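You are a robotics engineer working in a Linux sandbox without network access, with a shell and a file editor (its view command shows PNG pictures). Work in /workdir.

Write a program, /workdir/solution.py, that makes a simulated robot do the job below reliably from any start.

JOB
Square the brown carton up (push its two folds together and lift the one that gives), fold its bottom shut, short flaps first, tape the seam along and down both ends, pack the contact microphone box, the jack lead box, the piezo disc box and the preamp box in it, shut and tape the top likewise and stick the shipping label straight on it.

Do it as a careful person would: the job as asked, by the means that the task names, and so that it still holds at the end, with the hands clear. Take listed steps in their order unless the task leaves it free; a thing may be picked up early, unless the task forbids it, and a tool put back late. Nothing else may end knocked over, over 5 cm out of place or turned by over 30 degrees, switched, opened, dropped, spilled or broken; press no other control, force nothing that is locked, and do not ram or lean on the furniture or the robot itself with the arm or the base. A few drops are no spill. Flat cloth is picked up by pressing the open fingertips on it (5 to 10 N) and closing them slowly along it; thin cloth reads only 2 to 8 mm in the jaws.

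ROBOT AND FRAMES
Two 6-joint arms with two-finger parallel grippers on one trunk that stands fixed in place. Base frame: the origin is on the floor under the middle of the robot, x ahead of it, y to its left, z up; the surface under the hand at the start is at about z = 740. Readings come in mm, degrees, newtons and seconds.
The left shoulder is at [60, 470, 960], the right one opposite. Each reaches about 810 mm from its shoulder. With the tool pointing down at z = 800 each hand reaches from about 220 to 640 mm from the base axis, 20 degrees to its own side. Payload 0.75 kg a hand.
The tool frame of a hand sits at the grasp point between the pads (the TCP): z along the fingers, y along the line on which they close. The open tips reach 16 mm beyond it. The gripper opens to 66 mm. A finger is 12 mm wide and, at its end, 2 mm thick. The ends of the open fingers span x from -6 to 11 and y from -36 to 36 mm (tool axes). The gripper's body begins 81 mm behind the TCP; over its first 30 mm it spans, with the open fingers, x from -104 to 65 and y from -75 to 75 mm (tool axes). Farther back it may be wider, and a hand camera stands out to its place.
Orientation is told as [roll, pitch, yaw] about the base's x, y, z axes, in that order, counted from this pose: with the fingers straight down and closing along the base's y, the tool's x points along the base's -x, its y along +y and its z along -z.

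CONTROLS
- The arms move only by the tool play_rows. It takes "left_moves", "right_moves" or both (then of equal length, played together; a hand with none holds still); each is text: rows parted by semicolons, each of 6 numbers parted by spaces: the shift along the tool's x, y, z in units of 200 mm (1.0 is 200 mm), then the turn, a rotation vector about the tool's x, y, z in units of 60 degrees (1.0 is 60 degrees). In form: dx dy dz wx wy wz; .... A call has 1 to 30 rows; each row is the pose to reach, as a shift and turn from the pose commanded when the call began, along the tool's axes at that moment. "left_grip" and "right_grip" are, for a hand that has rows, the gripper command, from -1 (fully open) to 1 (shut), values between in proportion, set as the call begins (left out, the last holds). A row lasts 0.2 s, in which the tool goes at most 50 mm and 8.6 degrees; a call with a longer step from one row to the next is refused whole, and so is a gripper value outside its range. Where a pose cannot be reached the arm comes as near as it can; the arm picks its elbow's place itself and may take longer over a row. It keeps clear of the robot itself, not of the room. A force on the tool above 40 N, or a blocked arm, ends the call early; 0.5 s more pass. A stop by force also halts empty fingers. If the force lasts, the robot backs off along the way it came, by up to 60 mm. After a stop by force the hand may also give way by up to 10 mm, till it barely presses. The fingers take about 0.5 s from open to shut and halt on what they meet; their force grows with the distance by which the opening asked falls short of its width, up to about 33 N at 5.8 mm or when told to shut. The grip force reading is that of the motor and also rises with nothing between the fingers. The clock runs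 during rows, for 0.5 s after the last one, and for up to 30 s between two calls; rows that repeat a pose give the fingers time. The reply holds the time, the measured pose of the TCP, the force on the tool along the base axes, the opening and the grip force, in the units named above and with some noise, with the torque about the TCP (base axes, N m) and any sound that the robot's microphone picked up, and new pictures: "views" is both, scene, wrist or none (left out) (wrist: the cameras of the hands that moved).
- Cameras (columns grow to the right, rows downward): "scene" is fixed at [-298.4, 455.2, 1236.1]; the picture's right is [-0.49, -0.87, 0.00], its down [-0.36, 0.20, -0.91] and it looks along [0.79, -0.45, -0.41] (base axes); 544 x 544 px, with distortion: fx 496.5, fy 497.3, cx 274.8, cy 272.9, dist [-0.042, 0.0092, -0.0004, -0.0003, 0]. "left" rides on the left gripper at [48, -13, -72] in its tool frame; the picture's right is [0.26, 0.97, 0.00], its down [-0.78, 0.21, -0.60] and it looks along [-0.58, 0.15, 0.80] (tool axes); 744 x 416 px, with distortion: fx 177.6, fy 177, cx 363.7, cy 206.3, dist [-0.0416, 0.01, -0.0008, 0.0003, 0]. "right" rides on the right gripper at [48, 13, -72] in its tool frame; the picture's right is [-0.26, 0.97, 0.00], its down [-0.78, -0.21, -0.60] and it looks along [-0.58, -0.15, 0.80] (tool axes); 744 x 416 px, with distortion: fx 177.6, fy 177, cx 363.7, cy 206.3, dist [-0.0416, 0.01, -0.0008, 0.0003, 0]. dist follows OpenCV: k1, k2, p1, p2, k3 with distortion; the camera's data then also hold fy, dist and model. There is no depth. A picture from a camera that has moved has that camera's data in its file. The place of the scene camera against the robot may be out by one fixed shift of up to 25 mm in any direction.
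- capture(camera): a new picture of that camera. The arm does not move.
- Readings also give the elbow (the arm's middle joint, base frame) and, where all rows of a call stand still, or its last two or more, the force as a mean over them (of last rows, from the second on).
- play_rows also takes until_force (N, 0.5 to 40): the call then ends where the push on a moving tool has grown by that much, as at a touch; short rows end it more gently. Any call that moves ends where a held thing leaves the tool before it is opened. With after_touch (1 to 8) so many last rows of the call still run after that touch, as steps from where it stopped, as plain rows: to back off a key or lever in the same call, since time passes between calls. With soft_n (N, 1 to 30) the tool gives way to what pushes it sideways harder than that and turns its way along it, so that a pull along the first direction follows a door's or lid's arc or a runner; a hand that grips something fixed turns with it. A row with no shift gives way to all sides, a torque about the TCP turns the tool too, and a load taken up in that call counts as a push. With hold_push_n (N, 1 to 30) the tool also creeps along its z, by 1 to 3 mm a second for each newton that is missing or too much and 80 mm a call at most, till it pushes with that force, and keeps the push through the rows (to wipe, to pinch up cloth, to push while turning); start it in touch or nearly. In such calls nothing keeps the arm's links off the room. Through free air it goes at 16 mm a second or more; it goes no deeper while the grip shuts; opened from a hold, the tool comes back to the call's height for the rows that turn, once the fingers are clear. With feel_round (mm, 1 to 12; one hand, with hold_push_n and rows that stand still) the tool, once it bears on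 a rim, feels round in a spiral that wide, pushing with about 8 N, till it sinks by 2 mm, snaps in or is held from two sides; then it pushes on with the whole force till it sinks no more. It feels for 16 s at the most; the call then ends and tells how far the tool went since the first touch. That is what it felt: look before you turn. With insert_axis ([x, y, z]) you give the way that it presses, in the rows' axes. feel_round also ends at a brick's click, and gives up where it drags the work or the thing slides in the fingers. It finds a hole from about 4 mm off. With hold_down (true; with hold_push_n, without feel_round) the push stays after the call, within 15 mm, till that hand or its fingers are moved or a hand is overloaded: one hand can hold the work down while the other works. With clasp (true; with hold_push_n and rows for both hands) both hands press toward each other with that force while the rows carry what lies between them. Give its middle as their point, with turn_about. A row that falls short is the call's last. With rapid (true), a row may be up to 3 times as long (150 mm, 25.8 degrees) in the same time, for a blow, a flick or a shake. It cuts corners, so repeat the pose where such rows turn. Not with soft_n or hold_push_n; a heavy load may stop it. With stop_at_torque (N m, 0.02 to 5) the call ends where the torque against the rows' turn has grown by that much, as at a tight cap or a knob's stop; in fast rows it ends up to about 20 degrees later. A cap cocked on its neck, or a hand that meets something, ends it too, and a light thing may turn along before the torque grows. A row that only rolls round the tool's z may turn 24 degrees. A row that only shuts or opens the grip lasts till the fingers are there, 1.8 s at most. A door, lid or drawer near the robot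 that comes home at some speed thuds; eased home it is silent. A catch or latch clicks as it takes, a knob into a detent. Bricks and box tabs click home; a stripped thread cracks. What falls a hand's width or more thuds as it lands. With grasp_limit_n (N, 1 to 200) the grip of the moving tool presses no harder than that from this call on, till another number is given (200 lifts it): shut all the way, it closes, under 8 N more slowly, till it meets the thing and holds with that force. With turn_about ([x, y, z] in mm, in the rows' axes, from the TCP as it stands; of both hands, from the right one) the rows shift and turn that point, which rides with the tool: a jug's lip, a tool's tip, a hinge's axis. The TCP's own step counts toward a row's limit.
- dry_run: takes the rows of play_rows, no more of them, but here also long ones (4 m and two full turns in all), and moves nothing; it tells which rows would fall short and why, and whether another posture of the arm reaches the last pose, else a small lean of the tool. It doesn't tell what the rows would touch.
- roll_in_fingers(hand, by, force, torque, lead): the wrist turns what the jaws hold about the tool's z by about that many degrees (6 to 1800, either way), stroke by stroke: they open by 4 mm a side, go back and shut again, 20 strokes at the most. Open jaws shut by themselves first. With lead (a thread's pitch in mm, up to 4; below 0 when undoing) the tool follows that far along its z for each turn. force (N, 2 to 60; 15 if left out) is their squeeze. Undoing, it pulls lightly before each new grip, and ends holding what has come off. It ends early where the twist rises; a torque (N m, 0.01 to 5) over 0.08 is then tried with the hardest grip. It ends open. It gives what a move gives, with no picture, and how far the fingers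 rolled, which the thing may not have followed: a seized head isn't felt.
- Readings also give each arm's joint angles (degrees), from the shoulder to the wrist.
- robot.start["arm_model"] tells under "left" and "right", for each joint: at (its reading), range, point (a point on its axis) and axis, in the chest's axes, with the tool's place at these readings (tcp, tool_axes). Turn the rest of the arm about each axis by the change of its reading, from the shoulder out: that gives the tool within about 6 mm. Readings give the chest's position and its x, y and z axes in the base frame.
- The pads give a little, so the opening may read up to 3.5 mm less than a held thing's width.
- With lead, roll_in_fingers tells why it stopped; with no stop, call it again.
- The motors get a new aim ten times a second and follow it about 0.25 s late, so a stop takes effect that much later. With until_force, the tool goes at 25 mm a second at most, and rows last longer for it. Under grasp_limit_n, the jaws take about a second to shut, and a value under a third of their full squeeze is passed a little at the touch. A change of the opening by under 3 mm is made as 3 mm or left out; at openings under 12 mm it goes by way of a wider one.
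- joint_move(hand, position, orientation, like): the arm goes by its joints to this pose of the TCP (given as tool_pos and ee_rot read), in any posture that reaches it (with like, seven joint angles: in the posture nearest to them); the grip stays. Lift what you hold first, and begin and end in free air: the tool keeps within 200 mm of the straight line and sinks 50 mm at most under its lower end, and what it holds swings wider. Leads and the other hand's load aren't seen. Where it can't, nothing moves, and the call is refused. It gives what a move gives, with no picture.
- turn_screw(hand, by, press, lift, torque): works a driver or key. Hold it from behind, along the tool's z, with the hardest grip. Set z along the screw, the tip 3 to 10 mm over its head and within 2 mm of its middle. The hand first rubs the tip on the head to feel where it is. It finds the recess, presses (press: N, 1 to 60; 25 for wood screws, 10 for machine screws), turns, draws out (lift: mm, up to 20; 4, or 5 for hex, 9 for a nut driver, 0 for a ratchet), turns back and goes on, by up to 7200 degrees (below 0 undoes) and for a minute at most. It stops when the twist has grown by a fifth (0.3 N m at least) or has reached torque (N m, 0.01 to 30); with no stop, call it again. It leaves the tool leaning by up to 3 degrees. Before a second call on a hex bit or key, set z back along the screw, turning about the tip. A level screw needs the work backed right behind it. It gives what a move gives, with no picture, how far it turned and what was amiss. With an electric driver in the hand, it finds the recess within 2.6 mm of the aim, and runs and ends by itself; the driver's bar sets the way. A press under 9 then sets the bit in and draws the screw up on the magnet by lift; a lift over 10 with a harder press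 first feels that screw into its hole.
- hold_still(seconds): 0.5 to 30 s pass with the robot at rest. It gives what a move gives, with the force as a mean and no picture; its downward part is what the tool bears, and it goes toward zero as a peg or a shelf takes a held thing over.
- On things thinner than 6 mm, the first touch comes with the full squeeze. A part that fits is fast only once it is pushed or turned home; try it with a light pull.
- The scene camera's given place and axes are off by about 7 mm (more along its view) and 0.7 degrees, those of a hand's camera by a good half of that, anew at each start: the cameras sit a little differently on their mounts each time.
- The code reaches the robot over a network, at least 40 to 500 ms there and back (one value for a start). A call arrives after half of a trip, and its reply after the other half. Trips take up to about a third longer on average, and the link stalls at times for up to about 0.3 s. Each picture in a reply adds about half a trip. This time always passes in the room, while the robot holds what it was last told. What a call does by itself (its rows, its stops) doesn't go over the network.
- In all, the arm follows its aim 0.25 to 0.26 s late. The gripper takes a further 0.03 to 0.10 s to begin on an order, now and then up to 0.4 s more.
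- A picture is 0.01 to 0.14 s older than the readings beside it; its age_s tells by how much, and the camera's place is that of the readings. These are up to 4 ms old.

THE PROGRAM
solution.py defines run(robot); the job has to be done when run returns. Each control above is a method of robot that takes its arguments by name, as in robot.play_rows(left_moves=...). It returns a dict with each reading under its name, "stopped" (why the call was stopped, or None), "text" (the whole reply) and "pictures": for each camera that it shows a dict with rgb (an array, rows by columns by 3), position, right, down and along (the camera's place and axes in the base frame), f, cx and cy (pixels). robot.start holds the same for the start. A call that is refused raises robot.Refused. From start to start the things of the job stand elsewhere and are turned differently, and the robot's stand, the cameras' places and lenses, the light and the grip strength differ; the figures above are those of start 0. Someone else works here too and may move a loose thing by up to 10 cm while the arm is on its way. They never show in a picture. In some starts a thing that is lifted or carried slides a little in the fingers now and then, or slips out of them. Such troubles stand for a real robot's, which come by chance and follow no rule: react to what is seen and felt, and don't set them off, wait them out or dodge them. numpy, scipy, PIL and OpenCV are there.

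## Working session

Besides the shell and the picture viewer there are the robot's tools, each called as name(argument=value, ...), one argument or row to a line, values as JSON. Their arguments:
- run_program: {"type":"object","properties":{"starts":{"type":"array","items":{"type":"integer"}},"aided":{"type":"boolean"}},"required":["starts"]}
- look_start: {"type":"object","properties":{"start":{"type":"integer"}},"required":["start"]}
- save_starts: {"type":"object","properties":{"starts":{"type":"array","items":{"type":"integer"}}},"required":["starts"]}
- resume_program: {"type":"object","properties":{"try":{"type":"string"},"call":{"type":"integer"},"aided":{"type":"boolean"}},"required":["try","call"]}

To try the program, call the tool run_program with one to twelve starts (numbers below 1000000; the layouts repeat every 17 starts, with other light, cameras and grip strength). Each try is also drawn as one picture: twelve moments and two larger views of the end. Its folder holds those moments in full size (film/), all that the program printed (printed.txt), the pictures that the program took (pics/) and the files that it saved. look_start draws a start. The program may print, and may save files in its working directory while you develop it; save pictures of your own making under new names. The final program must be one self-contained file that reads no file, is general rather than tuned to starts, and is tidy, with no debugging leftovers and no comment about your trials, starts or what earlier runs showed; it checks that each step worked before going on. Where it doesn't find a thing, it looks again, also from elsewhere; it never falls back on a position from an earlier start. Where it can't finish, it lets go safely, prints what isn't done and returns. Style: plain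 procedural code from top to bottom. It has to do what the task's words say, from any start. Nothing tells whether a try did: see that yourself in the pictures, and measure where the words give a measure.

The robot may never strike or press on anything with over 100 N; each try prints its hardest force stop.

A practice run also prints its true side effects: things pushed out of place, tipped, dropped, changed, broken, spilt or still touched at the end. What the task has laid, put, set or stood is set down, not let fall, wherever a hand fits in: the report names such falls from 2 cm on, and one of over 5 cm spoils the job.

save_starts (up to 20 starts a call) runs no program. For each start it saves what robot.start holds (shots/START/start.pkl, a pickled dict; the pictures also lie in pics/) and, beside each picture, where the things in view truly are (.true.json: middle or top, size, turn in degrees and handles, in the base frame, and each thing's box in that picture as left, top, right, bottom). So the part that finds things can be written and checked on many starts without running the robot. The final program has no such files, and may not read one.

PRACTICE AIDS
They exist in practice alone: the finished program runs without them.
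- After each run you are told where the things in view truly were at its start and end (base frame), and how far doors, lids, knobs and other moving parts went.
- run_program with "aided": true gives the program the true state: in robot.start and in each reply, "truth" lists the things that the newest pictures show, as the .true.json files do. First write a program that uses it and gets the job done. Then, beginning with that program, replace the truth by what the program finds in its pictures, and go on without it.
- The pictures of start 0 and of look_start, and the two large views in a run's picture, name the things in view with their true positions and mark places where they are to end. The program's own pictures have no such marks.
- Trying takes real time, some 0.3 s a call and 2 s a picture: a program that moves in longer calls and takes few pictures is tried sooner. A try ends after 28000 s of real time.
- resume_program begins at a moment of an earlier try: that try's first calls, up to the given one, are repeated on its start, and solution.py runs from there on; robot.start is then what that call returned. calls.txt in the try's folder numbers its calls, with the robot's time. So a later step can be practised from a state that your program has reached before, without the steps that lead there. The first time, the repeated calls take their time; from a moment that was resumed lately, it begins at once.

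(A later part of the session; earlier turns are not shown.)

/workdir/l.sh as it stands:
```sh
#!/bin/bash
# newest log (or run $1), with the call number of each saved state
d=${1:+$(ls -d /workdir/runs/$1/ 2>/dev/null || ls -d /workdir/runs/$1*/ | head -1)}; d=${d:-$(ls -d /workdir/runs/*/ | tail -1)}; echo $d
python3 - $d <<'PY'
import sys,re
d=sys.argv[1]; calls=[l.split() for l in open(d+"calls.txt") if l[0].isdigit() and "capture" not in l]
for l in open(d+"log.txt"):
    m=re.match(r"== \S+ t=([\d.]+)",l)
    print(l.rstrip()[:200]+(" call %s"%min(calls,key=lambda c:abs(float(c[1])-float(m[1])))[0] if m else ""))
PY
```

```bash
cd /workdir && cat src/1base.py src/2arm.py
```

```text
"""Square up, tape, pack, shut and label the brown carton with two arms.

Lengths are in mm, angles in degrees and forces in N, in the robot's base frame. A pose is (position, axes).
"""
import re

import cv2
import numpy as np
from scipy.spatial import ConvexHull
from scipy.spatial.transform import Rotation, Slerp

HANDS = ("left", "right")
SIDE = {"left": 1.0, "right": -1.0}
TABLE = 740.0
S = {}
WORLD = {}


class Failed(Exception):
    """A step did not work."""


class Dropped(Failed):
    """A thing has slipped out of the hand."""


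# ---------------------------------------------------------------- geometry

def V(*a):
    return np.array(a, float)


EX, EY, EZ = np.eye(3)
ZERO = np.zeros(3)


def sind(a):
    return np.sin(np.radians(a))


def cosd(a):
    return np.cos(np.radians(a))


def norm(v):
    return float(np.linalg.norm(v))


def unit(v):
    return v / norm(v)


def wrap(a, period=360):
    return (a + period / 2) % period - period / 2


def heading(a):
    return V(cosd(a), sind(a), 0)


def bearing(v):
    return np.degrees(np.arctan2(v[1], v[0]))


def level(p, z=0.0):
    return V(p[0], p[1], z)


def spin(vector):
    return Rotation.from_rotvec(vector, degrees=True).as_matrix()


def about_z(a):
    c, s = cosd(a), sind(a)
    return np.array([[c, -s, 0], [s, c, 0], [0, 0, 1]])


def about_y(a):
    c, s = cosd(a), sind(a)
    return np.array([[c, 0, s], [0, 1, 0], [-s, 0, c]])


def frame(z, x_hint):
    z = unit(z)
    x = unit(x_hint - z * (x_hint @ z))
    return np.column_stack([x, np.cross(z, x), z])


def angle_between(A, B):
    return np.degrees(np.arccos(np.clip((np.trace(A.T @ B) - 1) / 2, -1, 1)))


def shifted(pose, by):
    return pose[0] + by, pose[1]


def tip(p, R):
    """The tool pose that puts the fingertips at p."""
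    return p - 16 * R[:, 2], R


def between(keys, n):
    """n even steps from each row of keys to the next."""
    keys = np.array(keys, float)
    return [a + (b - a) * t for a, b in zip(keys, keys[1:]) for t in np.arange(1, n + 1) / n]


def steps(a, b, mm, deg):
    return max(1, int(np.ceil(max(norm(b[0] - a[0]) / mm, angle_between(a[1], b[1]) / deg))))


def line(a, b, shares):
    turns = Slerp([0, 1], Rotation.from_matrix([a[1], b[1]]))(shares).as_matrix()
    return [(a[0] + (b[0] - a[0]) * t, R) for t, R in zip(shares, turns)]


def evenly(n):
    return np.arange(1, n + 1) / n


def eased(n):
    """Shares of a way of n steps, with a gentle start and end."""
    speeds = np.r_[0.4, np.ones(max(n - 1, 1)), 0.5, 0.2]
    return np.minimum(np.cumsum(speeds) / speeds.sum(), 1)


# ---------------------------------------------------------------- the arms

UPPER, FORE, HAND, BEND = 305.9, 300.0, 199.8, 11.31
LIMITS = np.array([[-170, 170], [-100, 68], [18, 174], [-170, 170], [-101, 122], [-169, 169]])
FRICTION = V(0.15, 0.34, 0.35, 0.17, 0.08, 0.18)
FRICTION_PER_NM = V(0, 0.06, 0, 0, 0.65, 0)
SAG_PER_NM = V(0, 0.168, 0.11, 0.62, 0.3, 0)
STIFFNESS = V(1.25, 4.0, 3.4, 1.3, 1.0, 0.3)
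DOWNWARD = np.diag([-1.0, 1.0, -1.0])


def other(h):
    return HANDS[h == "left"]


def shoulder(h):
    return V(60, 470 * SIDE[h], 960)


def chain(h, q):
    """Elbow, wrist, TCP and tool axes for six joint angles."""
    s = -SIDE[h]
    A = about_z(s * q[0])
    elbow = shoulder(h) + UPPER * A @ V(sind(q[1] + BEND), 0, cosd(q[1] + BEND))
    B = A @ about_y(q[1] + q[2])
    wrist = elbow + FORE * B[:, 2]
    R = B @ about_z(s * q[3]) @ about_y(q[4]) @ about_z(s * q[5])
    return elbow, wrist, wrist + HAND * R[:, 2], R


def fk(h, q):
    return chain(h, q)[2:]


def allowed(h, q):
    motors = q - S["offset"][h]
    return bool(np.all(motors > LIMITS[:, 0]) and np.all(motors < LIMITS[:, 1]))


def branches(h, pose):
    """The joint angles for a pose with the wrist bent either way; none if it is out of reach."""
    p, R = pose
    w, s = p - HAND * R[:, 2] - shoulder(h), -SIDE[h]
    c = (w @ w - UPPER ** 2 - FORE ** 2) / (2 * UPPER * FORE)
    if abs(c) > 1:
        return []
    e = np.degrees(np.arccos(c))
    a = bearing((w[2], norm(w[:2]))) - bearing((UPPER + FORE * c, FORE * sind(e)))
    M = (about_z(bearing(w)) @ about_y(a + e)).T @ R
    q = V(s * bearing(w), a - BEND, e + BEND, s * bearing(M[:, 2]),
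          np.degrees(np.arccos(np.clip(M[2, 2], -1, 1))), s * bearing((-M[2, 0], M[2, 1])))
    return [q, wrap(q * V(1, 1, 1, 1, -1, 1) + V(0, 0, 0, 180, 0, 180))]


def ik(h, pose, near):
    """The allowed joint angles for a pose that lie next to `near`, or None."""
    q = min((near + wrap(b - near) for b in branches(h, pose)), key=lambda b: np.abs(b - near).sum(), default=None)
    return q if q is not None and allowed(h, q) else None


def follow(h, path, q):
    """Joint angles along a path of poses, from q on; None if the arm cannot follow it."""
    plan = []
    for pose in path:
        q = ik(h, pose, q)
        if q is None:
            return None
        plan.append(q)
    return plan


def trace(h, poses):
    """Joint angles along straight moves through the poses, in the handiest posture that serves them all, or None."""
    path = poses[:1] + [pose for a, b in zip(poses, poses[1:]) for pose in line(a, b, evenly(steps(a, b, 25, 8)))]
    plans = filter(None, [follow(h, path, q) for q in branches(h, poses[0])])
    return min(plans, key=lambda plan: np.abs(plan[0] - S["q"][h]).sum() + 2 * abs(plan[0][3]), default=None)


def slack(h, poses):
    """How far the joints keep from their limits, and the wrist from being straight, along the poses."""
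    plan = np.array(trace(h, poses) or [np.full(6, 999)])
    return min((plan - S["offset"][h] - LIMITS[:, 0]).min(), (LIMITS[:, 1] - plan + S["offset"][h]).min(), np.abs(plan[:, 4]).min())


def posture(h, poses):
    return (trace(h, poses) or [None])[0]


def lead(h, q):
    """By how much the command has to run ahead of the soft joints, for friction, weight, load and push."""
    def work(angles):
        elbow, wrist, p, R = chain(h, angles)
        weight = 9.1 * elbow[2] + 11 * wrist[2] + 7.4 * R[2] @ V(-12, 0, 85)
        load, middle = S["load"][h]
        return V(weight, load * (p + R @ middle)[2] + S["push"][h] @ (p + R @ S["contact"][h]))

    own, outer = (np.array([work(q + d) for d in np.eye(6) * 0.01]) - work(q)).T / 1000 / np.radians(0.01)
    friction = FRICTION + FRICTION_PER_NM * np.abs(own)
    return friction * S["way"][h] + SAG_PER_NM * own + outer / STIFFNESS + S["trim"][h]


def motors(h):
    return np.array(S["last"][h + "_joint angles"], float)[[0, 1, 3, 4, 5, 6]]


def reading(h):
    turns = Rotation.from_euler("xyz", S["last"][h + "_ee_rot"], degrees=True)
    return np.array(S["last"][h + "_tool_pos"], float), turns.as_matrix() @ DOWNWARD


def where(h):
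    """The tool's pose, corrected by the calibrated joint offsets."""
    return fk(h, motors(h) + S["offset"][h])


def aim(h):
    return fk(h, S["q"][h])


def opening(h):
    return S["last"][h + "_grip_width"]


def resync(h):
    """Take the measured pose as the commanded one, as the robot does after a stop."""
    S["command"][h], S["q"][h] = reading(h), motors(h) + S["offset"][h]
    S["way"][h], S["trim"][h], S["push"][h] = np.zeros(6), np.zeros(6), ZERO
    S["anchored"][h] = False


def anchor(h):
    """In free air: command the pose outright, so that the relative rows start from a known one."""
    resync(h)
    try:
        S["last"] = S["robot"].joint_move(hand=h, position=list(S["last"][h + "_tool_pos"]),
                                          orientation=list(S["last"][h + "_ee_rot"]),
                                          like=list(S["last"][h + "_joint angles"]))
        S["anchored"][h] = True
    except S["robot"].Refused:
        pass


def begin(robot):
    S.clear()
    WORLD.clear()
    S.update(robot=robot, last=robot.start, heard="", command={}, q={}, way={}, trim={}, push={}, anchored={},
             seat={}, cast={}, blind=[], props=[], contact={}, load={}, holding={}, held={}, grasp={}, origin={},
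             offset={h: np.zeros(6) for h in HANDS}, mount={c: np.zeros(6) for c in HANDS + ("scene",)})
    for h in HANDS:
        empty(h)
        resync(h)


def drive(plans, grips=None, push=None, pace=48, **options):
    """Play plans of joint angles (equal in length), with friction, load and the pushes wanted at each step fed forward.

    A stretched arm goes slowly, since its friction then reads as a great force. Tells whether the plans ran to their end.
    """
    poses, parts = {h: [S["command"][h]] for h in plans}, 1
    for h, plan in plans.items():
        angles = np.array([S["q"][h], *plan])
        for q, forces in zip(plan, push or [S["push"]] * len(plan)):
            S["way"][h] = np.clip(S["way"][h] + (q - S["q"][h]) / 0.15, -1, 1)
            S["q"][h], S["push"][h] = q, forces[h]
            poses[h].append(fk(h, q - S["offset"][h] + lead(h, q)))
        slow = np.abs(np.diff(angles[:, 1:3], axis=0)).max(axis=1) / np.interp(angles[1:, 2], (52, 100), (1, 8.1))
        parts = np.maximum(parts, np.maximum(np.ceil(slow), [steps(a, b, pace, 8.3) for a, b in zip(poses[h], poses[h][1:])])).astype(int)
    rows = {h: [row for a, b, n in zip(path, path[1:], parts) for row in line(a, b, evenly(n))]
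            for h, path in poses.items()}
    options.update({h + "_grip": float(np.clip(1 - width / 33, -1, 1)) for h, width in (grips or {}).items()})
    return send(rows, options)


def send(rows, options):
    """Send the commanded poses in calls of up to 30 rows, and go on where a flap's sliding off a pad has ended a call."""
    count = len(next(iter(rows.values())))
    for part in np.array_split(np.arange(count), np.ceil(count / 30)):
        for h in rows:
            p0, R0 = S["command"][h]
            moves = [np.r_[R0.T @ (p - p0) / 200, Rotation.from_matrix(R0.T @ R).as_rotvec(degrees=True) / 60]
                     for p, R in rows[h][part[0]:part[-1] + 1]]
            options[h + "_moves"] = ";".join(" ".join("%.5f" % v for v in move) for move in moves)
            S["command"][h] = rows[h][part[-1]]
        reply = S["last"] = S["robot"].play_rows(**options)
        S["heard"] += " ".join(text for text in reply["text"].splitlines() if text.startswith("heard"))
        after_call(rows)  #dbg
        slid = re.search(r"row (\d+) \((\w+) hand\): the held thing left", reply["text"])
        if not (slid or reply["stopped"] or re.search("measured one|out of reach", reply["text"])):
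            continue
        harmless = slid and not S["holding"][slid[2]]
        for h in rows:
            S["command"][h] = reading(h)
            if not harmless:
                resync(h)
        if (slid or reply["stopped"]) and len(rows) == 1:
            keep_pushing(other(*rows))
        if harmless:
            at = part[int(slid[1]) - 1]
            n = max(steps(S["command"][h], rows[h][at], 15, 4) for h in rows)
            return send({h: line(S["command"][h], rows[h][at], evenly(n)) + rows[h][at + 1:] for h in rows}, options)
        if slid:
            raise Dropped("the %s has slipped out of the hand" % S["holding"][slid[2]])
        return False
    return True


def keep_pushing(h):
    """A stop of one hand makes the other one slacken too. Give that its push back."""
    if S["push"][h].any():
        S["command"][h] = reading(h)
        stay([h])
    else:
        resync(h)


def play(paths, grips=None, **options):
    """Run paths of tool poses, equal in length."""
    plans = {h: follow(h, path, S["q"][h]) for h, path in paths.items()}
    for h, plan in plans.items():
        if plan is None:
            raise Failed("the %s arm cannot reach %s" % (h, np.round(paths[h][-1][0])))
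    return drive(plans, grips, pace=30, **options)


def go(goals, mm=20, grips=None, **options):
    """Straight moves of one or both hands, by about so many mm a row."""
    shares = eased(max(steps(aim(h), goal, mm, 6) for h, goal in goals.items()))
    return play({h: line(aim(h), goal, shares) for h, goal in goals.items()}, grips, **options)


def stay(hands, rows=3, grips=None, **options):
    return drive({h: [S["q"][h]] * rows for h in hands}, grips, **options)


def grip(hands, width, rows=3, **options):
    return stay(hands, rows, {h: width for h in hands}, **options)


def settle(hands, within=1.5):
    """In free air: trim the commands till the tools stand where they were aimed. Tells whether nothing stopped them."""
    for _ in range(3):
        off = [h for h in hands if norm(where(h)[0] - aim(h)[0]) > within]
        if not off:
            break
        for h in off:
            error = np.clip(S["q"][h] - S["offset"][h] - motors(h), -2, 2)
            S["trim"][h] = S["trim"][h] + 0.8 * error
            S["way"][h] = np.where(error * S["way"][h] < -0.15, 0, S["way"][h])
        if not stay(off, 2):
            return False
    return True


def correct(h, normal):
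    """In contact: trim the command by the error that is left, but for its part along the normal."""
    p, R = aim(h)
    q = ik(h, (p - normal * (normal @ lag(h)), R), S["q"][h])
    if q is not None:
        S["trim"][h] = S["trim"][h] + 0.7 * np.clip(q - S["offset"][h] - motors(h), -3, 3)


def relax(h):
    """Keep the hand's push, but aim it where it stands, so that it drags nothing aside."""
    q = ik(h, shifted(aim(h), -level(lag(h))), S["q"][h])
    S["q"][h], S["way"][h], S["trim"][h] = S["q"][h] if q is None else q, np.zeros(6), np.zeros(6)
    stay([h])


def touch_point(h):
    """Where the fingertips are, or the working end of what they hold."""
    p, R = where(h)
    return p + R @ S["contact"][h]


def lag(h):
    """The way from there to where they were aimed."""
    p, R = aim(h)
    return p + R @ S["contact"][h] - touch_point(h)
```

```bash
cd /workdir && cat src/8tape.py src/4route.py
```

```text
# ---------------------------------------------------------------- taping

GUN_IN_HAND = dict(x=5, y=1, z=3, phi=1.5, roll=1.5, pitch=4)
GUN_ON_SEAM = dict(x=1, z=1, pitch=3)
TAIL = 50


def on_handle(gun, along=4, up=0, lean=32, tilt=0):
    """The tool's pose for a grip on the gun's handle, leaning along it and tilted across it."""
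    p, R = pose_of(gun)
    return p + R @ V(along, 0, up - 7), R @ spin(tilt * EX) @ frame(V(sind(lean), 0, -cosd(lean)), np.sign(lean) * EX)


def drag_gun():
    """Drag the gun out of a tight spot by a part of its handle that lies free, to its first place or a roomy one next to that."""
    gun = WORLD["gun"]
    first = S["origin"]["gun"][1] if "gun" in S["origin"] else gun
    place = max((dict(first, y=first["y"] + shift) for shift in (0, 15, -15, 30, -30, 45, -45)),
                key=lambda place: min(finger_room(on_handle(place), 54, "gun"), 12))
    along = max(range(-96, 1, 12), key=lambda along: min(finger_room(on_handle(gun, along, 0, -5), 38, "gun"), 12) + along / 50)
    path = [on_handle(spot, along, up, -5) for spot, up in ((gun, 85), (gun, 30), (gun, 0), (place, 1), (place, 85))]
    log("  DRAG along %d" % along)  #dbg
    if not reach_for("gun", FLAT, {"right": path}, 38):
        return
    if go({"right": path[1]}, 12) and settle(["right"]) and go({"right": path[2]}, 6):
        grip(["right"], 0, 4)
        show("drag", ["right"])  #dbg
        if holds("right", 22) and go({"right": path[3]}, 5):
            gun.update(place)
    grip(["right"], 38)
    withdraw(["right"], 85 * EZ)


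def take_gun():
    """Grip the gun's handle next to the roll and lift it. Tells whether it sits well in the jaws.

    Its weight may turn it in the jaws till its tail rests on the hand.
    """
    gun = find("gun", FLAT, ["right"])
    if finger_room(on_handle(gun), 54, "gun") < 6:
        drag_gun()
        return False

    def poses(tilt, side):
        return [on_handle(gun, up=up, tilt=side * (tilt + up / 8)) for up in (70, 0, 150)]

    tilt, side = max(((tilt, side) for tilt in (0, 2, 4, 6, 8) for side in (-1, 1)),
                     key=lambda choice: min(slack("right", poses(*choice)), 11) - choice[0] / 4)
    near, grasp, above = poses(tilt, side)
    log("tilt %d %d slack %.0f" % (tilt, side, slack("right", poses(tilt, side))))  #dbg
    if not reach_for("gun", FLAT, {"right": [near, grasp, above]}, 54):
        return False
    if go({"right": grasp}, 14) and settle(["right"]):
        grip(["right"], 0, 4)
    show("gun", ["right"])  #dbg
    if not holds("right", 22):
        grip(["right"], 54)
        go({"right": near})
        return False
    hanging = frame(V(sind(41), 0, -cosd(41)), EX).T
    take("right", "gun", (grasp, above), (hanging @ V(-1, 0, 8), hanging))
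    go({"right": above}, 10)
    look_in_hand("right", "gun", GUN_IN_HAND, ("right", "scene"))
    if norm(S["grasp"]["right"][0] - hanging @ V(-1, 0, 8)) < 10:
        return True
    log("  SLID %s" % S["grasp"]["right"][0].round())  #dbg
    lay_back("right")
    return False


def tape_seam(press):
    """Roll the tape up the right end, along the seam and down the left end, and cut it there. The left hand holds the carton.

    Tells whether the tape was heard to run off in one piece.
    """
    top, u, v = carton_top()
    wall, lid, cant, rest = LONG / 2 + CARD + 12, CARD / 2 + 12, 0, opening("right")

    def poses(along, height, lean, forward=0, down=0):
        top, u, v = carton_top()
        R = frame(-v, -EZ * cosd(lean) - u * sind(lean)) @ about_y(cant)
        roller = top + along * u + height * EZ - 0.25 * min(forward, 0) * v
        return {"left": aim("left"), "right": bring("right", (roller - R @ ROLLER, R))}

    def choose_cant(keys):
        """Cant the roller as far as the arm's reach demands."""
        nonlocal cant
        for cant in range(0, 16, 2):
            plan = trace("right", paths_of(poses, keys)["right"])
            if plan and min(q[2] for q in plan) > 34:
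                return

    def pushes(along, height, lean, forward, down):
        return {"left": -(12 + press + min(abs(forward), 4) - down / 2) * EZ, "right": forward * u - down * EZ}

    def roll(keys, normal=None, n=5):
        for key in keys:
            glide(poses, [course[-1], key], n, pushes)
            course.append(key)
            true_roller("%4.0f %3.0f %3.0f" % key[:3], *carton_top()[:2])  #dbg
            if norm(lag("right")) > 40 or not -3 < opening("right") - rest < 4.5:
                raise Failed("the tape gun is held up")
            if normal is not None:
                correct("right", normal)
            if norm(lag("left")[:2]) > 4:
                correct("left", EZ)

    def pried():
        """By how much the push on the roller forces the jaws apart. The roller then trails the hand's reading."""
        return np.clip(opening("right") - rest, 0, 2)

    def reached():
        return touch_point("right") @ u - 8 * pried()

    course = [(-wall - 30, 25, -32, 0, 0)]
    outline = course + [(-wall - 22, -TAIL, -40), (-wall, lid, -20), (0, lid, -12), (wall, lid, 45), (wall, -TAIL, 57), (wall, -TAIL, 30)]
    look_at_seam()
    for _ in range(2):
        choose_cant(outline)
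        reach({"right": paths_of(poses, outline)["right"]})
        settle(["right"])
        if not look_in_hand("right", "gun", GUN_IN_HAND, ("right", "scene")):
            raise Failed("the tape gun is not to be seen in the hand")
        log("cant %d grasp %s %s" % (cant, S["grasp"]["right"][0].round(1), S["contact"]["right"].round(1)))  #dbg
        if angle_between(poses(*course[0])["right"][1], aim("right")[1]) < 4:
            break
    roll([(-wall - 22, -TAIL, -40, 0, 0)], ZERO, 9)
    look_at_seam()
    rest = opening("right")
    roll([(-wall - 10, -TAIL, -40, 0, 0)], ZERO, 3)
    S["heard"] = ""
    for force in press + np.arange(4):
        roll([(-wall, -TAIL, -40, force, 0)], u)
        if rips() or pried() > 0.5:
            break
    felt = reached()
    roll([(-wall, -32, -38, force, -2)], u)
    S["heard"] = ""
    roll([(-wall, -12, -30, force, -2), (-wall, -6, -26, 4, -2)], u)
    along, height = 4 - wall, lid - 5
    for step in range(18):
        last = reached()
        roll([(along, height, -21, 2, -1)], n=3 if step else 5)
        if reached() - felt > 18:
            break
        if pried() > 0.45 and height < lid + 10:
            height += 3.5
        else:
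            along, height = along + 3, min(height, lid) + (2 if reached() - last < 1.5 else 0.5)
    else:
        raise Failed("the tape gun does not get over the carton's edge")
    roll([(max(along + 4, -103), lid, -20, 1.5, 3)], n=3)
    roll([(-80, lid, -18, 1, press)], EZ)
    look_in_hand("right", "gun", GUN_ON_SEAM, ("right", "scene"))
    choose_cant(outline[3:])
    log("cant %d grasp %s %s" % (cant, S["grasp"]["right"][0].round(1), S["contact"]["right"].round(1)))  #dbg
    roll([(-55, lid, -16, 1, press + 1), (-30, lid, -15, 1, press + 1)], EZ)
    hold_from_behind(top, u, v)
    look_at_seam()
    roll([(5, lid, -12, 1, press + 1), (40, lid, -5, 1, press + 2), (70, lid, 12, 1, press + 1)], EZ, 7)
    look_at_seam()
    roll([(92, lid, 28, 0, press - 1)], EZ, 7)
    felt = touch_point("right")
    roll([(wall - 12, lid - 1, 40, 0, 3)], n=4)
    for more in range(0, 30, 3):
        roll([(wall - 3 + more, -3, 48, -1, 1)], n=3 if more else 5)
        if (felt - touch_point("right"))[2] > 13:
            break
    else:
        raise Failed("the tape gun does not get over the carton's edge")
    roll([(wall + 1, -8, 53, -3, 1)], n=4)
    look_at_seam()
    choose_cant(outline[5:])
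    whole, S["heard"] = rips() > 5 and "snap" not in S["heard"], ""
    force = press + 1.5
    for heights in ((-12, -22, -32, -41, -TAIL), (-32, -14, -23, -32, -41, -TAIL)):
        for height in heights:
            roll([(wall, height, 57, -force, 1)], u, 4)
            force += rips() < 1 + (height < -30) and force < press + 5
        if rips() > 1:
            break
    whole &= rips() > 1
    roll([(wall, -TAIL, 46, -press / 2, 0), (wall + 2, -TAIL, 36, -press / 2, 0)], u)
    roll([(wall + 30, -TAIL + 10, 32, 0, 0), (wall + 30, lid + 25, 15, 0, 0)], ZERO, 7)
    return whole


def rips():
    """How often the tape was heard to run off its roll; it does so about every 25 mm."""
    return S["heard"].count("rip")


def look_at_seam():
    locate("carton", [snap("scene")], SHUT, 0)


def hold_from_behind(top, u, v):
    """Move the left hand from the seam to the back flap, where it keeps the carton from sliding."""
    back = about_z(16) @ v
    side = tip(top + 15 * u + 55 * v + 4 * EZ, frame(-back * sind(56) - EZ * cosd(56), back))
    now = aim("left")
    S["push"]["left"] = ZERO
    go({"left": shifted(now, 20 * u + 25 * EZ)}, 8)
    go({"left": shifted(now, 60 * u + 50 * v + 45 * EZ)}, 18)
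    go({"left": shifted(side, 25 * EZ + 10 * v)}, 18)
    settle(["left"])
    hold_down(side, 14)
    show("behind", ["left"])  #dbg


def tail_shows(view, end):
    """Whether the tape runs down an end of the carton (1: left, -1: right): the wall's middle then differs in colour from its sides."""
    top, u, v = carton_top()
    across, down = np.meshgrid(np.arange(-44, 45, 2), np.arange(12, 32, 2))
    wall = top + end * (LONG / 2 + CARD) * u + across[..., None] * v - down[..., None] * EZ
    shades = np.log(sample(view["rgb"], project(view, wall)) + 1)
    tint = shades - shades[..., 1:2]
    contrast = norm(np.median(tint[np.abs(across) < 16], axis=0) - np.median(tint[np.abs(across) > 30], axis=0))
    log("  tails %d %.2f" % (end, contrast))  #dbg
    return contrast > 0.035


def tails_show():
    """Look at both ends of the carton, from a second side if need be. Tells whether the tape runs down both."""
    unseen = HANDS
    for standpoints in (dict(left=(200, 0, 40), right=(200, 75, 35)), dict(left=(200, 35, 52), right=(200, 40, 52))):
        top, u, v = carton_top()
        turn_to({h: (top + SIDE[h] * LONG / 2 * u - 40 * EZ, *standpoints[h]) for h in unseen[::-1]})
        views = {h: snap(h) for h in HANDS}
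        locate("carton", [*views.values(), snap("scene")], SHUT)
        unseen = [h for h in unseen if not tail_shows(views[h], SIDE[h])]
        ends_draw(views)  #dbg
        if not unseen:
            return True
    return False
# ---------------------------------------------------------------- moves through free air

FINGER_BALLS = V((3, 2, 12, 6), (2, 6, -2, 9), (0, 11, -20, 14), (-6, 15, -48, 16), (18, 15, -52, 16), (2, 14, -70, 18))
HAND_BALLS = V(*[(0, y, -96, 26) for y in (-56, -28, 0, 28, 56)], (-83, 0, -104, 32), (-45, 0, -110, 20),
               (30, 0, -100, 20), (0, 0, -135, 38), (0, 0, -170, 36), (0, 0, -200, 40))
FIXTURES = [(block(3000, 3000, 100), V(0, 0, TABLE - 50), np.eye(3)), (block(550, 1400, 200), V(-100, 0, 738), np.eye(3)),
            (drum(85, 250), V(60, 470, 920), np.eye(3)), (drum(85, 250), V(60, -470, 920), np.eye(3))]
SIDE_WALL = (block(3000, 100, 2000), V(0, -688, 1000), np.eye(3))
CLEARANCE = 18


def camera_place(h):
    return V(48, -13 * SIDE[h], -72)


def balls(h, q, width=None):
    """Balls (x, y, z, radius) that cover a hand, what it holds and its arm."""
    elbow, wrist, p, R = chain(h, q)
    finger = FINGER_BALLS + V(0, (opening(h) if width is None else width) / 2, 0, 0)
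    hand = np.vstack([finger, finger * V(1, -1, 1, 1), HAND_BALLS, np.r_[camera_place(h), 22], S["held"][h]])
    corner = shoulder(h) + 300 * about_z(-SIDE[h] * q[0]) @ V(sind(q[1]), 0, cosd(q[1]))
    arm = between([wrist, elbow], 6) + [corner] + between([corner, shoulder(h)], 6)[:2]
    return np.vstack([np.c_[p + hand[:, :3] @ R.T, hand[:, 3]], np.c_[arm, np.full(len(arm), 42)]])


def obstacles(props=True):
    parts = FIXTURES + (S["props"] + [SIDE_WALL]) * props
    return planes(parts + [part for name in WORLD for part in parts_of(name, WORLD[name])])


def gaps(ours, solids):
    """The distance from a set of balls to each of the solids."""
    normals, offsets, firsts = solids
    return (np.maximum.reduceat(ours[:, :3] @ normals.T - offsets, firsts, axis=1) - ours[:, 3:]).min(axis=0)


def apart(ours, theirs):
    return (np.linalg.norm(ours[:, None, :3] - theirs[:, :3], axis=2) - ours[:, 3:] - theirs[:, 3]).min()


def joint_steps(h, a, b):
    poses = [fk(h, a + (b - a) * t) for t in np.linspace(0, 1, 9)]
    pace = 0.7 if S["holding"][h] else 1
    return int(max(np.abs(b - a).max() / 8, *(steps(u, v, 36 / 8, 7 / 8) for u, v in zip(poses, poses[1:]))) / pace) + 1


def route(h, goal, width, beside):
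    """Joint angles along a free way to the goal, while the other arm stands at `beside`; None if there is none."""
    solids, theirs, start = obstacles(), balls(other(h), beside), S["q"][h]

    def room(q):
        ours = balls(h, q, width)
        return np.r_[gaps(ours, solids), apart(ours, theirs) - 10]

    if room(goal)[-1] < 0:
        return None
    need = np.minimum(np.minimum(room(start), room(goal)), CLEARANCE) - 2
    chance = np.random.default_rng(0)
    for attempt in range(400):
        stops = [start, goal]
        if attempt:
            size = 30 + min(attempt, 200)
            stops[1:1] = [ik(h, shifted(fk(h, q), size * (0.6 * chance.normal(size=3) + V(-0.2, 0.3 * SIDE[h], 1))), q) for q in stops]
            if any(q is None or q[2] < min(start[2], goal[2], 45) for q in stops):
                continue
            stops[1:3] = [q + chance.normal(size=6) * attempt / 12 for q in stops[1:3]]
        plan = [a + (b - a) * t for a, b in zip(stops, stops[1:]) for t in eased(joint_steps(h, a, b))]
        if all(allowed(h, q) and np.all(room(q) >= need) for q in plan):
            return plan
    return None


def schedule(goals, widths):
    """Plans that bring the arms to their goals, together or else one after the other; None if there are none."""
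    if len(goals) == 2:
        plans = {h: route(h, goals[h], widths[h], goals[other(h)]) for h in HANDS}
        if all(plans.values()):
            n = max(map(len, plans.values()))
            plans = {h: [S["q"][h]] + plan + plan[-1:] * (n - len(plan)) for h, plan in plans.items()}
            room = [apart(*(balls(h, plans[h][i], widths[h]) for h in HANDS)) for i in range(n + 1)]
            if min(room) >= min(room[0], room[-1], 2 * CLEARANCE) - 2:
                return [{h: plan[1:] for h, plan in plans.items()}]
    for order in (list(goals), list(goals)[::-1]):
        besides = (S["q"][other(order[0])], goals[order[0]])
        turns = [{h: route(h, goals[h], widths[h], beside)} for h, beside in zip(order, besides)]
        if all(plan for plans in turns for plan in plans.values()):
            return turns
    return None


def swing(goals, grips=None):
    """Take one or both arms through free air to the given joint angles."""
    grips = grips or {}
    if any(q is None for q in goals.values()):
        raise Failed("an arm has no posture for the next step")
    widths = {h: max(opening(h), grips.get(h, 0)) for h in HANDS}
    for attempt in range(4):
        for h in goals:
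            if not S["anchored"][h]:
                anchor(h)
            S["trim"][h], S["push"][h] = np.zeros(6), ZERO
        turns = schedule(goals, widths)
        for h in HANDS:
            if turns is None and len(goals) == 2:
                for plans in schedule({h: parked(h)}, widths) or []:
                    drive(plans)
                turns = schedule(goals, widths)
        if turns is None:
            raise Failed("there is no free way for the arms")
        if all(drive(plans, {h: grips[h] for h in plans if h in grips}) for plans in turns):
            astray = [h for h in goals if norm(where(h)[0] - aim(h)[0]) > 24 or angle_between(where(h)[1], aim(h)[1]) > 5]
            if attempt > 1 or not astray:
                return
            log("  ASTRAY %s" % [(h, lag(h).round(), round(angle_between(where(h)[1], aim(h)[1]))) for h in astray])  #dbg
            for h in astray:
                resync(h)
    raise Failed("an arm is stopped on its way")


def reach(paths, grips=None):
    """Swing to the first pose of each path, in a posture that serves the whole path."""
    swing({h: posture(h, path) for h, path in paths.items()}, grips)


def viewpoint(h, beside, target, distance, azimuth=0, elevation=70, roll=0):
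    """Joint angles for a look at the target, from as near the wanted direction as the arm can get.

    The azimuth counts from the arm's shoulder toward the far side of the table. The other arm stands at `beside`.
    """
    home, solids, theirs = bearing(shoulder(h) - target), obstacles(), balls(other(h), beside, 66)
    for lower, share, more in ((a, b, c) for b in (1, 0.5, 0) for c in (0, 50, 100) for a in range(0, 36, 5)):
        up = elevation - lower
        away = heading(home - SIDE[h] * azimuth * share) * cosd(up) + EZ * sind(up)
        R = frame(-away, heading(home) - 0.5 * EZ) @ about_z(roll * SIDE[h] * share) @ frame(V(-0.22, 0.06 * SIDE[h], 1), EX).T
        q = posture(h, [(target + (distance + more) * away - R @ camera_place(h), R)])
        if q is not None and q[2] > 35:
            ours = balls(h, q, 66)
            if gaps(ours, solids).min() > CLEARANCE and apart(ours, theirs) > 50:
                return q
    return None


def turn_to(views):
    """Bring the hands' cameras to their views, each given by the arguments of viewpoint."""
    goals = {}
    for h, view in views.items():
        q = viewpoint(h, goals.get(other(h), parked(other(h)) if other(h) in views else S["q"][other(h)]), *view)
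        goals[h] = parked(h) if q is None else q
    swing(goals)


def parked(h):
    return branches(h, (V(340, 330 * SIDE[h], 1000), frame(-EZ, -EX)))[0]
```

```bash
cd /workdir && ./l.sh 108_start236 | cut -c1-260 | head -70
```

```text
/workdir/runs/108_start236/
== s0 t=0.0 call 1
  arms [0.85 0.89 0.91 0.92 0.92]
  scene 0.92 [ 0.7 10.4 -3.8 -0.2 -1.   0.3]
  see#28 contac 0.87* [559,314,768] phi 85 tilt 1 || err [0, 6, 1] yaw 2 tilt 0
  see#28 jack l 0.96* [361,456,763] phi -15 tilt 10 || err [-2, 3, 1] yaw 2 tilt 9
  see#28 piezo  0.88* [309,239,763] phi 9 tilt 15 || err [1, 3, 1] yaw 0 tilt 15
  see#28 preamp 0.92* [475,389,768] phi 6 tilt 0 || err [-2, 5, 2] yaw 1 tilt 0
  see#28 gun 0.92 [413,-280,768] phi 7 tilt 0 || err [10, 4, -1] yaw 1 tilt 0
  see#28 label 0.95 [457,-422,814] phi -7 tilt 0 || err [9, 4, -1] yaw 1 tilt 0
== s1 t=115.3 call 52
lane -18 room 10
  see#31 carton 0.93 [428,15,0] phi 91 th 2 0/0/0/0 || [425,10,746] yaw -90 tilt 0 phi 90 th 2 b 0/0/0/-0 t ?/0/?/-0
pushed 362.4 t=135.8 | l [410,205,758] off [2,3,0] F [-7,26,11] w 0.0 | r [425,-170,761] off [11,1,4] F [-8,-30,4] w 0.0
lifted 354.1 t=139.5 | l [410,204,758] off [3,2,0] F [-3,16,8] w 0.0 | r [425,-155,825] off [12,2,8] F [0,-12,-1] w 0.0
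== spread t=148.3 call 70
  see#34 carton 0.95 [427,17,0] phi 92 th 21 0/0/0/0 || [423,14,770] yaw -89 tilt 0 phi 91 th 21 b 0/0/?/-0 t 0/0/?/-0
room 21
  see#36 carton 0.94 [426,21,0] phi 92 th 22 0/0/0/0 || [423,14,770] yaw -89 tilt 0 th 21 b 0/0/0/-0 t 0/0/0/?
in t=167.2 | l [341,332,1000] off [1,2,0] F [4,-3,0] w 0.0 | r [331,13,810] off [0,0,1] F [-4,-6,5] w 62.6
shut t=169.6 | l [341,332,1000] off [1,2,0] F [5,-2,1] w 0.0 | r [333,14,848] off [2,1,2] F [4,5,-6] w 5.0
stood t=176.3 | l [341,332,1000] off [1,2,0] F [3,-1,0] w 0.0 | r [415,-17,998] off [-3,8,20] F [0,3,12] w 2.8
   !! 179.6 heard: thud
  see#39 carton 0.07* [392,-23,864] phi 93 th 14 -16/5/12/-3 || [330,-24,755] yaw -91 tilt 0 th 9 b -0/0/0/1 t -0/-0/0/?
  see#42 carton 0.19* [224,198,864] phi 78 th 12 1/8/2/-18 || [330,-24,755] yaw -91 tilt 0 th 9 b -0/0/0/1 t -0/-0/0/?
  see#45 carton 0.19* [434,-27,865] phi 83 th 16 9/-6/6/-6 || [330,-24,755] yaw -91 tilt 0 th 9 b -0/0/0/? t -0/-0/0/1
  see#48 carton 0.96* [335,-22,0] phi 90 th 9 0/0/0/0 || [330,-24,755] yaw -91 tilt 0 th 9 b -0/0/0/? t -0/-0/0/1
lane 0 room 6
  see#51 carton 0.91 [334,-20,0] phi 90 th 9 0/0/0/0 || [330,-24,755] yaw -91 tilt 0 phi 89 th 9 b -0/0/0/1 t -0/-0/0/1
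   !! 243.8 stopped in row 12 (left hand): the force on the tool passed its limit at 40 N (the readings are from after the stop); the commande
== spread+ t=245.9 call 121
  see#54 carton 0.96 [341,-20,0] phi 91 th 15 0/0/0/0 || [336,-24,763] yaw -90 tilt 0 phi 90 th 15 b -0/0/0/1 t -0/-0/?/1
room -58
   !! 257.8 right hand out of reach, approached as far as the arm can: row 12 (row 12: the arm would meet the robot's body; short by 8.0 mm an
   !! 259.7 right hand out of reach, approached as far as the arm can: row 2 (row 2: the arm would meet the robot's body; short by 7.0 mm and
   !! 261.5 right hand out of reach, approached as far as the arm can: row 2 (row 2: the arm would meet the robot's body; short by 5.0 mm and
   !! 263.4 right hand out of reach, approached as far as the arm can: row 2 (row 2: the arm would meet the robot's body; short by 7.0 mm and
FAILED in opening the carton: an arm is stopped on its way
```

```bash
cd /workdir && for d in runs/10[3-8]_start*; do [ -f $d/log.txt ] || continue; echo "$(basename $d) $(grep -B3 -m1 '^in t=' $d/log.txt | grep carton | tail -1 | sed 's/.*see#[0-9]* carton//' | cut -c1-110)"; grep -E '^(in|shut|stood) t=' $d/log.txt | sed 's/| l [^|]*|//' ; done | head -220
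```

```text
103_start45 
104_start45 
105_start18  0.96 [473,-42,0] phi 89 th 21 0/0/0/0 || [478,-38,770] yaw -90 tilt 0 th 21 b 0/0/0/0 t 0/0/0/?
in t=173.4  r [375,-42,806] off [-2,-1,-2] F [-4,-5,4] w 62.0
shut t=176.4  r [378,-45,848] off [1,-4,2] F [5,6,-5] w 2.5
stood t=183.4  r [418,-42,983] off [0,1,5] F [3,1,7] w 2.5
105_start19  0.94 [472,3,0] phi 89 th 20 0/0/0/0 || [475,14,770] yaw -90 tilt 0 th 20 b 0/0/0/0 t 0/0/0/?
in t=156.1  r [376,9,806] off [-1,1,-1] F [-4,-5,3] w 62.0
shut t=158.6  r [379,7,846] off [3,-2,1] F [4,6,-6] w 2.5
stood t=165.3  r [419,-25,983] off [2,0,5] F [1,-1,7] w 2.5
105_start20  0.95 [430,10,0] phi 89 th 22 0/0/0/0 || [429,13,770] yaw -91 tilt 0 th 21 b 0/0/0/0 t 0/0/0/?
in t=161.0  r [332,10,804] off [-1,-1,-3] F [-4,-6,3] w 61.6
shut t=163.6  r [335,10,843] off [2,-1,-1] F [5,5,-6] w 2.3
stood t=170.3  r [421,-27,984] off [4,-2,6] F [2,1,8] w 2.3
105_start21  0.95 [427,18,0] phi 91 th 21 0/0/0/0 || [426,14,770] yaw -89 tilt 0 th 20 b 0/0/0/-0 t 0/0/0/?
in t=167.3  r [335,11,809] off [3,-2,2] F [-3,-5,4] w 61.9
shut t=170.2  r [337,11,848] off [5,-3,3] F [3,6,-7] w 6.1
stood t=176.8  r [419,-27,983] off [2,-2,5] F [1,1,5] w 2.4
105_start22  0.85 [427,6,0] phi 87 th 23 0/0/0/0 || [432,10,770] yaw -91 tilt 0 th 20 b 0/0/0/0 t 0/0/0/?
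in t=186.6  r [334,10,807] off [-1,0,-1] F [-4,-5,3] w 61.6
shut t=189.8  r [336,9,848] off [1,-1,2] F [4,6,-6] w 2.7
stood t=196.5  r [418,-23,983] off [0,2,5] F [2,1,6] w 2.3
105_start26  0.94 [426,14,0] phi 89 th 21 0/0/0/0 || [428,14,770] yaw -90 tilt 0 th 20 b 0/0/0/? t 0/0/0/?
in t=148.5  r [331,12,806] off [0,-1,-1] F [-3,-6,4] w 61.6
shut t=151.5  r [334,12,846] off [3,-1,1] F [4,6,-4] w 3.1
stood t=158.1  r [417,-23,984] off [0,2,6] F [2,3,7] w 2.3
105_start30  0.96 [432,18,0] phi 90 th 21 0/0/0/0 || [427,14,770] yaw -90 tilt 0 th 21 b 0/0/0/-0 t 0/0/0/?
in t=170.7  r [336,17,807] off [0,0,-1] F [-4,-5,4] w 61.8
shut t=173.3  r [339,16,847] off [2,-1,1] F [4,7,-6] w 2.6
stood t=180.0  r [419,-24,985] off [1,1,7] F [1,2,8] w 2.4
105_start31  0.92 [427,10,0] phi 89 th 23 0/0/0/0 || [428,14,770] yaw -90 tilt 0 th 20 b 0/0/0/0 t 0/0/0/?
in t=180.9  r [332,5,806] off [0,-2,-1] F [-4,-7,4] w 62.1
shut t=184.4  r [335,6,849] off [3,-2,3] F [3,3,-4] w 4.4
stood t=191.3  r [418,-23,981] off [0,2,3] F [1,1,6] w 2.5
105_start40  0.88 [422,10,0] phi 91 th 20 0/0/0/0 ||  th 19 b 0/0/0/? t 0/0/0/?
in t=163.7  r [326,8,800] off [0,-1,-1] F [-4,-5,4] w 62.5
shut t=166.3  r [330,9,841] off [3,-1,2] F [4,6,-5] w 4.4
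stood t=173.2  r [410,-23,982] off [-1,2,4] F [1,1,6] w 2.6
105_start41  0.92 [476,-39,0] phi 89 th 20 0/0/0/0 || [476,-36,770] yaw -91 tilt 0 th 20 b 0/0/0/0 t 0/0/0/?
in t=144.2  r [378,-35,806] off [-1,-1,-1] F [-4,-3,4] w 61.9
shut t=146.7  r [382,-36,847] off [3,-2,2] F [5,6,-6] w 2.4
stood t=153.4  r [418,-35,984] off [1,0,6] F [2,0,7] w 2.4
105_start42  0.91 [429,24,0] phi 90 th 22 0/0/0/0 ||  th 20 b 0/0/0/0 t 0/0/-0/?
in t=172.4  r [332,17,805] off [-1,0,-1] F [-3,-5,4] w 62.0
shut t=175.1  r [336,16,845] off [2,0,1] F [4,5,-6] w 3.0
stood t=181.8  r [416,-23,984] off [1,2,6] F [2,2,8] w 2.4
105_start45  0.88 [430,-82,0] phi 88 th 23 0/0/0/0 || [427,-86,770] yaw -90 tilt 0 th 21 b 0/0/0/-0 t 0/0/0/?
in t=155.6  r [335,-85,808] off [0,-1,-1] F [-4,-4,3] w 61.7
shut t=158.3  r [337,-86,846] off [2,-1,0] F [4,5,-6] w 2.6
stood t=165.0  r [420,-61,986] off [1,1,8] F [2,2,8] w 2.4
107_start212  0.90 [428,25,0] phi 89 th 22 0/0/0/0 || [428,14,770] yaw -91 tilt 0 th 21 b 0/0/0/-0 t 0/0/0/?
in t=179.5  r [335,18,806] off [-1,-1,-2] F [-3,-6,3] w 61.8
shut t=182.2  r [337,18,847] off [2,-1,1] F [4,6,-5] w 2.6
stood t=188.9  r [420,-24,986] off [2,1,8] F [1,1,9] w 2.2
107_start215  0.94 [427,-84,0] phi 90 th 22 0/0/0/0 || [424,-86,770] yaw -89 tilt 0 th 20 b 0/0/0/0 t 0/0/0/?
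in t=151.1  r [332,-87,806] off [0,-1,-2] F [-3,-4,4] w 61.9
shut t=153.6  r [333,-86,847] off [1,0,1] F [4,4,-7] w 2.5
stood t=160.2  r [419,-61,984] off [1,1,6] F [2,2,9] w 2.4
107_start216  0.96 [425,-39,0] phi 90 th 20 0/0/0/0 ||  th 20 b 0/0/0/? t 0/0/0/?
in t=181.4  r [327,-39,806] off [-1,-1,-1] F [-4,-5,4] w 61.9
shut t=184.3  r [331,-39,849] off [3,-1,3] F [5,6,-3] w 3.1
stood t=191.2  r [418,-37,982] off [0,2,4] F [2,2,6] w 2.3
107_start217  0.91 [435,20,0] phi 89 th 23 0/0/0/0 || [430,14,770] yaw -91 tilt 0 th 21 b 0/0/0/? t 0/0/-0/?
in t=167.3  r [339,20,806] off [-1,0,-2] F [-4,-6,4] w 61.6
shut t=170.2  r [342,19,847] off [3,-1,2] F [4,3,-5] w 5.7
stood t=176.8  r [418,-24,981] off [1,1,3] F [1,1,5] w 2.6
107_start218  0.94 [425,7,0] phi 89 th 22 0/0/0/0 || [428,13,770] yaw -90 tilt 0 th 21 b 0/0/0/0 t 0/0/0/?
in t=185.4  r [329,5,806] off [0,-1,-3] F [-4,-5,3] w 62.5
shut t=189.0  r [333,5,849] off [3,-1,2] F [4,5,-6] w 4.4
stood t=196.0  r [419,-25,982] off [1,0,4] F [2,1,6] w 2.6
107_start219  0.93 [427,20,0] phi 90 th 21 0/0/0/0 || [426,14,770] yaw -90 tilt 0 th 20 b 0/0/0/0 t 0/0/0/?
in t=176.6  r [330,16,805] off [-1,0,-2] F [-3,-4,4] w 61.4
shut t=179.4  r [334,14,845] off [3,-2,0] F [5,4,-6] w 2.9
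stood t=186.2  r [419,-24,985] off [2,1,7] F [1,2,7] w 2.6
107_start220  0.93 [481,-34,0] phi 89 th 21 0/0/0/0 || [476,-37,770] yaw -90 tilt 0 phi 90 th 20 b 0/0/0/-0 t 0/0/?/?
in t=163.7  r [384,-37,805] off [0,-2,-3] F [-4,-6,3] w 62.3
shut t=167.0  r [387,-37,846] off [3,-2,0] F [3,5,-6] w 5.6
stood t=173.8  r [419,-36,982] off [1,0,4] F [2,0,8] w 2.5
107_start232  0.90 [429,-84,0] phi 89 th 22 0/0/0/0 || [426,-86,770] yaw -89 tilt 0 phi 91 th 20 b 0/0/0/0 t 0/0/0/?
in t=163.3  r [334,-87,805] off [0,-1,-2] F [-3,-4,4] w 61.7
shut t=166.8  r [337,-87,846] off [2,-1,1] F [2,2,-6] w 4.0
stood t=173.7  r [416,-59,981] off [-1,3,3] F [2,2,6] w 2.5
108_start233  0.97 [429,-41,0] phi 90 th 21 0/0/0/0 || [427,-36,770] yaw -90 tilt 0 th 21 b 0/0/0/-0 t 0/0/0/-0
in t=180.7  r [333,-42,810] off [1,-1,1] F [-4,-5,3] w 62.4
shut t=183.3  r [337,-41,852] off [4,0,5] F [4,4,-5] w 3.9
stood t=190.1  r [419,-41,985] off [1,0,7] F [2,1,4] w 2.7
108_start234  0.97 [430,24,0] phi 91 th 21 0/0/0/0 || [426,15,770] yaw -90 tilt 0 th 20 b 0/0/0/-0 t 0/0/0/?
in t=193.3  r [334,18,806] off [-1,0,-1] F [-4,-6,3] w 61.7
shut t=196.3  r [338,17,848] off [3,-1,2] F [5,6,-6] w 3.2
stood t=203.2  r [418,-23,983] off [0,2,5] F [2,2,6] w 2.5
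108_start235  0.97 [430,9,0] phi 88 th 21 0/0/0/0 || [430,12,770] yaw -91 tilt 0 th 20 b 0/0/0/-0 t 0/0/-0/?
in t=148.3  r [334,7,806] off [0,-2,-1] F [-4,-6,3] w 61.6
shut t=151.1  r [337,7,846] off [3,-2,1] F [4,5,-7] w 5.2
stood t=157.7  r [421,-26,984] off [3,-1,6] F [2,2,7] w 2.3
108_start236  0.94 [426,21,0] phi 92 th 22 0/0/0/0 || [423,14,770] yaw -89 tilt 0 th 21 b 0/0/0/-0 t 0/0/0/?
in t=167.2  r [331,13,810] off [0,0,1] F [-4,-6,5] w 62.6
shut t=169.6  r [333,14,848] off [2,1,2] F [4,5,-6] w 5.0
stood t=176.3  r [415,-17,998] off [-3,8,20] F [0,3,12] w 2.8
108_start237  0.92 [484,-33,0] phi 90 th 20 0/0/0/0 || [478,-35,770] yaw -90 tilt 0 phi 90 th 20 b 0/0/0/0 t 0/0/?/?
in t=141.3  r [386,-35,804] off [-1,-1,-2] F [-4,-6,3] w 61.4
shut t=143.6  r [388,-37,846] off [1,-3,1] F [4,4,-5] w 2.9
stood t=150.4  r [416,-32,986] off [0,3,8] F [1,0,8] w 2.6
108_start238  0.94 [424,18,0] phi 89 th 22 0/0/0/0 || [427,14,770] yaw -91 tilt 0 phi 89 th 20 b 0/0/0/-0 t 0/0/?/?
in t=169.3  r [329,14,806] off [0,-1,-2] F [-3,-6,2] w 62.2
shut t=173.0  r [332,14,847] off [3,0,1] F [4,5,-6] w 2.6
stood t=179.9  r [419,-25,984] off [2,0,6] F [1,1,8] w 2.4
108_start239  0.98 [471,-44,0] phi 89 th 21 0/0/0/0 || [476,-36,770] yaw -91 tilt 0 th 20 b 0/0/0/? t 0/0/0/?
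in t=140.8  r [373,-40,806] off [-1,0,-1] F [-4,-4,4] w 62.1
shut t=143.2  r [376,-42,847] off [2,-2,1] F [4,6,-6] w 2.5
stood t=149.8  r [417,-41,981] off [0,0,3] F [2,1,6] w 2.3
108_start240  0.93 [477,6,0] phi 90 th 19 0/0/0/0 || [478,14,768] yaw -90 tilt 0 th 19 b 0/0/0/0 t 0/0/0/?
in t=179.3  r [380,6,805] off [0,-1,0] F [-4,-5,3] w 62.0
shut t=182.7  r [382,5,846] off [3,-2,3] F [4,5,-4] w 4.2
stood t=189.5  r [414,-23,981] off [-1,2,3] F [2,2,6] w 2.4
108_start241  0.92 [426,8,0] phi 89 th 20 0/0/0/0 || [426,12,770] yaw -90 tilt 0 phi 90 th 20 b 0/0/0/0 t 0/0/?/?
in t=144.3  r [328,8,805] off [-1,-2,-2] F [-4,-6,2] w 61.7
shut t=146.7  r [331,8,844] off [2,-2,-1] F [4,6,-6] w 2.6
stood t=153.3  r [420,-24,987] off [3,1,9] F [2,1,10] w 2.3
108_start242  0.93 [429,16,0] phi 90 th 21 0/0/0/0 || [428,13,770] yaw -91 tilt 0 th 21 b 0/0/0/0 t 0/0/0/?
in t=171.4  r [333,16,807] off [1,-1,-1] F [-3,-6,4] w 61.9
shut t=174.0  r [334,15,847] off [2,-2,1] F [5,5,-7] w 2.4
stood t=180.7  r [421,-25,985] off [3,0,7] F [2,1,8] w 2.4
108_start243  0.95 [423,8,0] phi 90 th 22 0/0/0/0 || [424,14,770] yaw -89 tilt 0 th 21 b 0/0/0/0 t 0/0/?/-0
in t=150.6  r [324,7,807] off [-2,-1,-2] F [-4,-4,3] w 62.0
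shut t=153.5  r [326,6,848] off [1,-2,1] F [2,6,-7] w 7.6
stood t=160.2  r [419,-23,981] off [0,2,3] F [2,1,6] w 2.6
108_start244  0.96 [428,12,0] phi 90 th 21 0/0/0/0 ||  th 20 b 0/0/0/0 t 0/0/0/?
in t=175.7  r [333,11,806] off [0,0,0] F [-3,-5,4] w 62.3
shut t=178.5  r [337,10,846] off [4,-1,2] F [5,5,-6] w 3.0
stood t=185.3  r [416,-24,984] off [0,1,6] F [1,2,6] w 2.5
```

```bash
cd /workdir && ls runs/108_start236 runs/108_start236/film runs/108_start236/pics | head -100; sed -n 60,90p runs/108_start236/calls.txt | cut -c1-200
```

```text
runs/108_start236:
calls.txt
film
film.png
log.txt
pics
printed.txt
see_031_car.jpg
see_034_car.jpg
see_036_car.jpg
see_039_car.jpg
see_042_car.jpg
see_045_car.jpg
see_048_car.jpg
see_051_car.jpg
see_054_car.jpg
shots.pkl
solution.py
state_s0.pkl
state_s1.pkl
state_spread+.pkl
state_spread.pkl

runs/108_start236/film:
00_0s.png
01_20s.png
02_40s.png
03_62s.png
04_83s.png
05_100s.png
06_124s.png
07_146s.png
08_176s.png
09_213s.png
10_236s.png
11_273s.png

runs/108_start236/pics:
000_left.json
000_left.png
000_right.json
000_right.png
000_scene.json
000_scene.png
005_scene.json
005_scene.png
007_left.json
007_left.png
008_right.json
008_right.png
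012_left.json
012_left.png
013_right.json
013_right.png
019_left.json
019_left.png
020_right.json
020_right.png
023_left.json
023_left.png
024_right.json
024_right.png
027_left.json
027_left.png
028_right.json
028_right.png
032_left.json
032_left.png
033_right.json
033_right.png
039_left.json
039_left.png
040_right.json
040_right.png
045_left.json
045_left.png
046_right.json
046_right.png
051_left.json
051_left.png
052_right.json
052_right.png
057_left.json
057_left.png
058_right.json
058_right.png
065_left.json
065_left.png
066_right.json
066_right.png
068_left.json
068_left.png
069_right.json
069_right.png
072_left.json
072_left.png
073_right.json
073_right.png
074_scene.json
074_scene.png
60 127.1 s capture
61 127.4 s capture
62 127.6 s capture
63 129.6 s play_rows
64 130.7 s play_rows
65 131.7 s play_rows
66 132.7 s play_rows
67 135.8 s play_rows
68 139.5 s play_rows
69 146.2 s play_rows
70 148.3 s play_rows
71 149.2 s joint_move
72 150.0 s joint_move
73 153.5 s play_rows
74 153.6 s capture
75 153.9 s capture
76 154.1 s capture
77 157.4 s play_rows
78 160.9 s play_rows
79 161.9 s play_rows
80 162.9 s play_rows
81 164.0 s play_rows
82 164.1 s capture
83 164.3 s capture
84 167.2 s play_rows
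85 168.4 s play_rows
86 169.6 s play_rows
87 176.3 s play_rows
88 177.7 s play_rows
89 179.6 s play_rows
90 180.5 s joint_move
```

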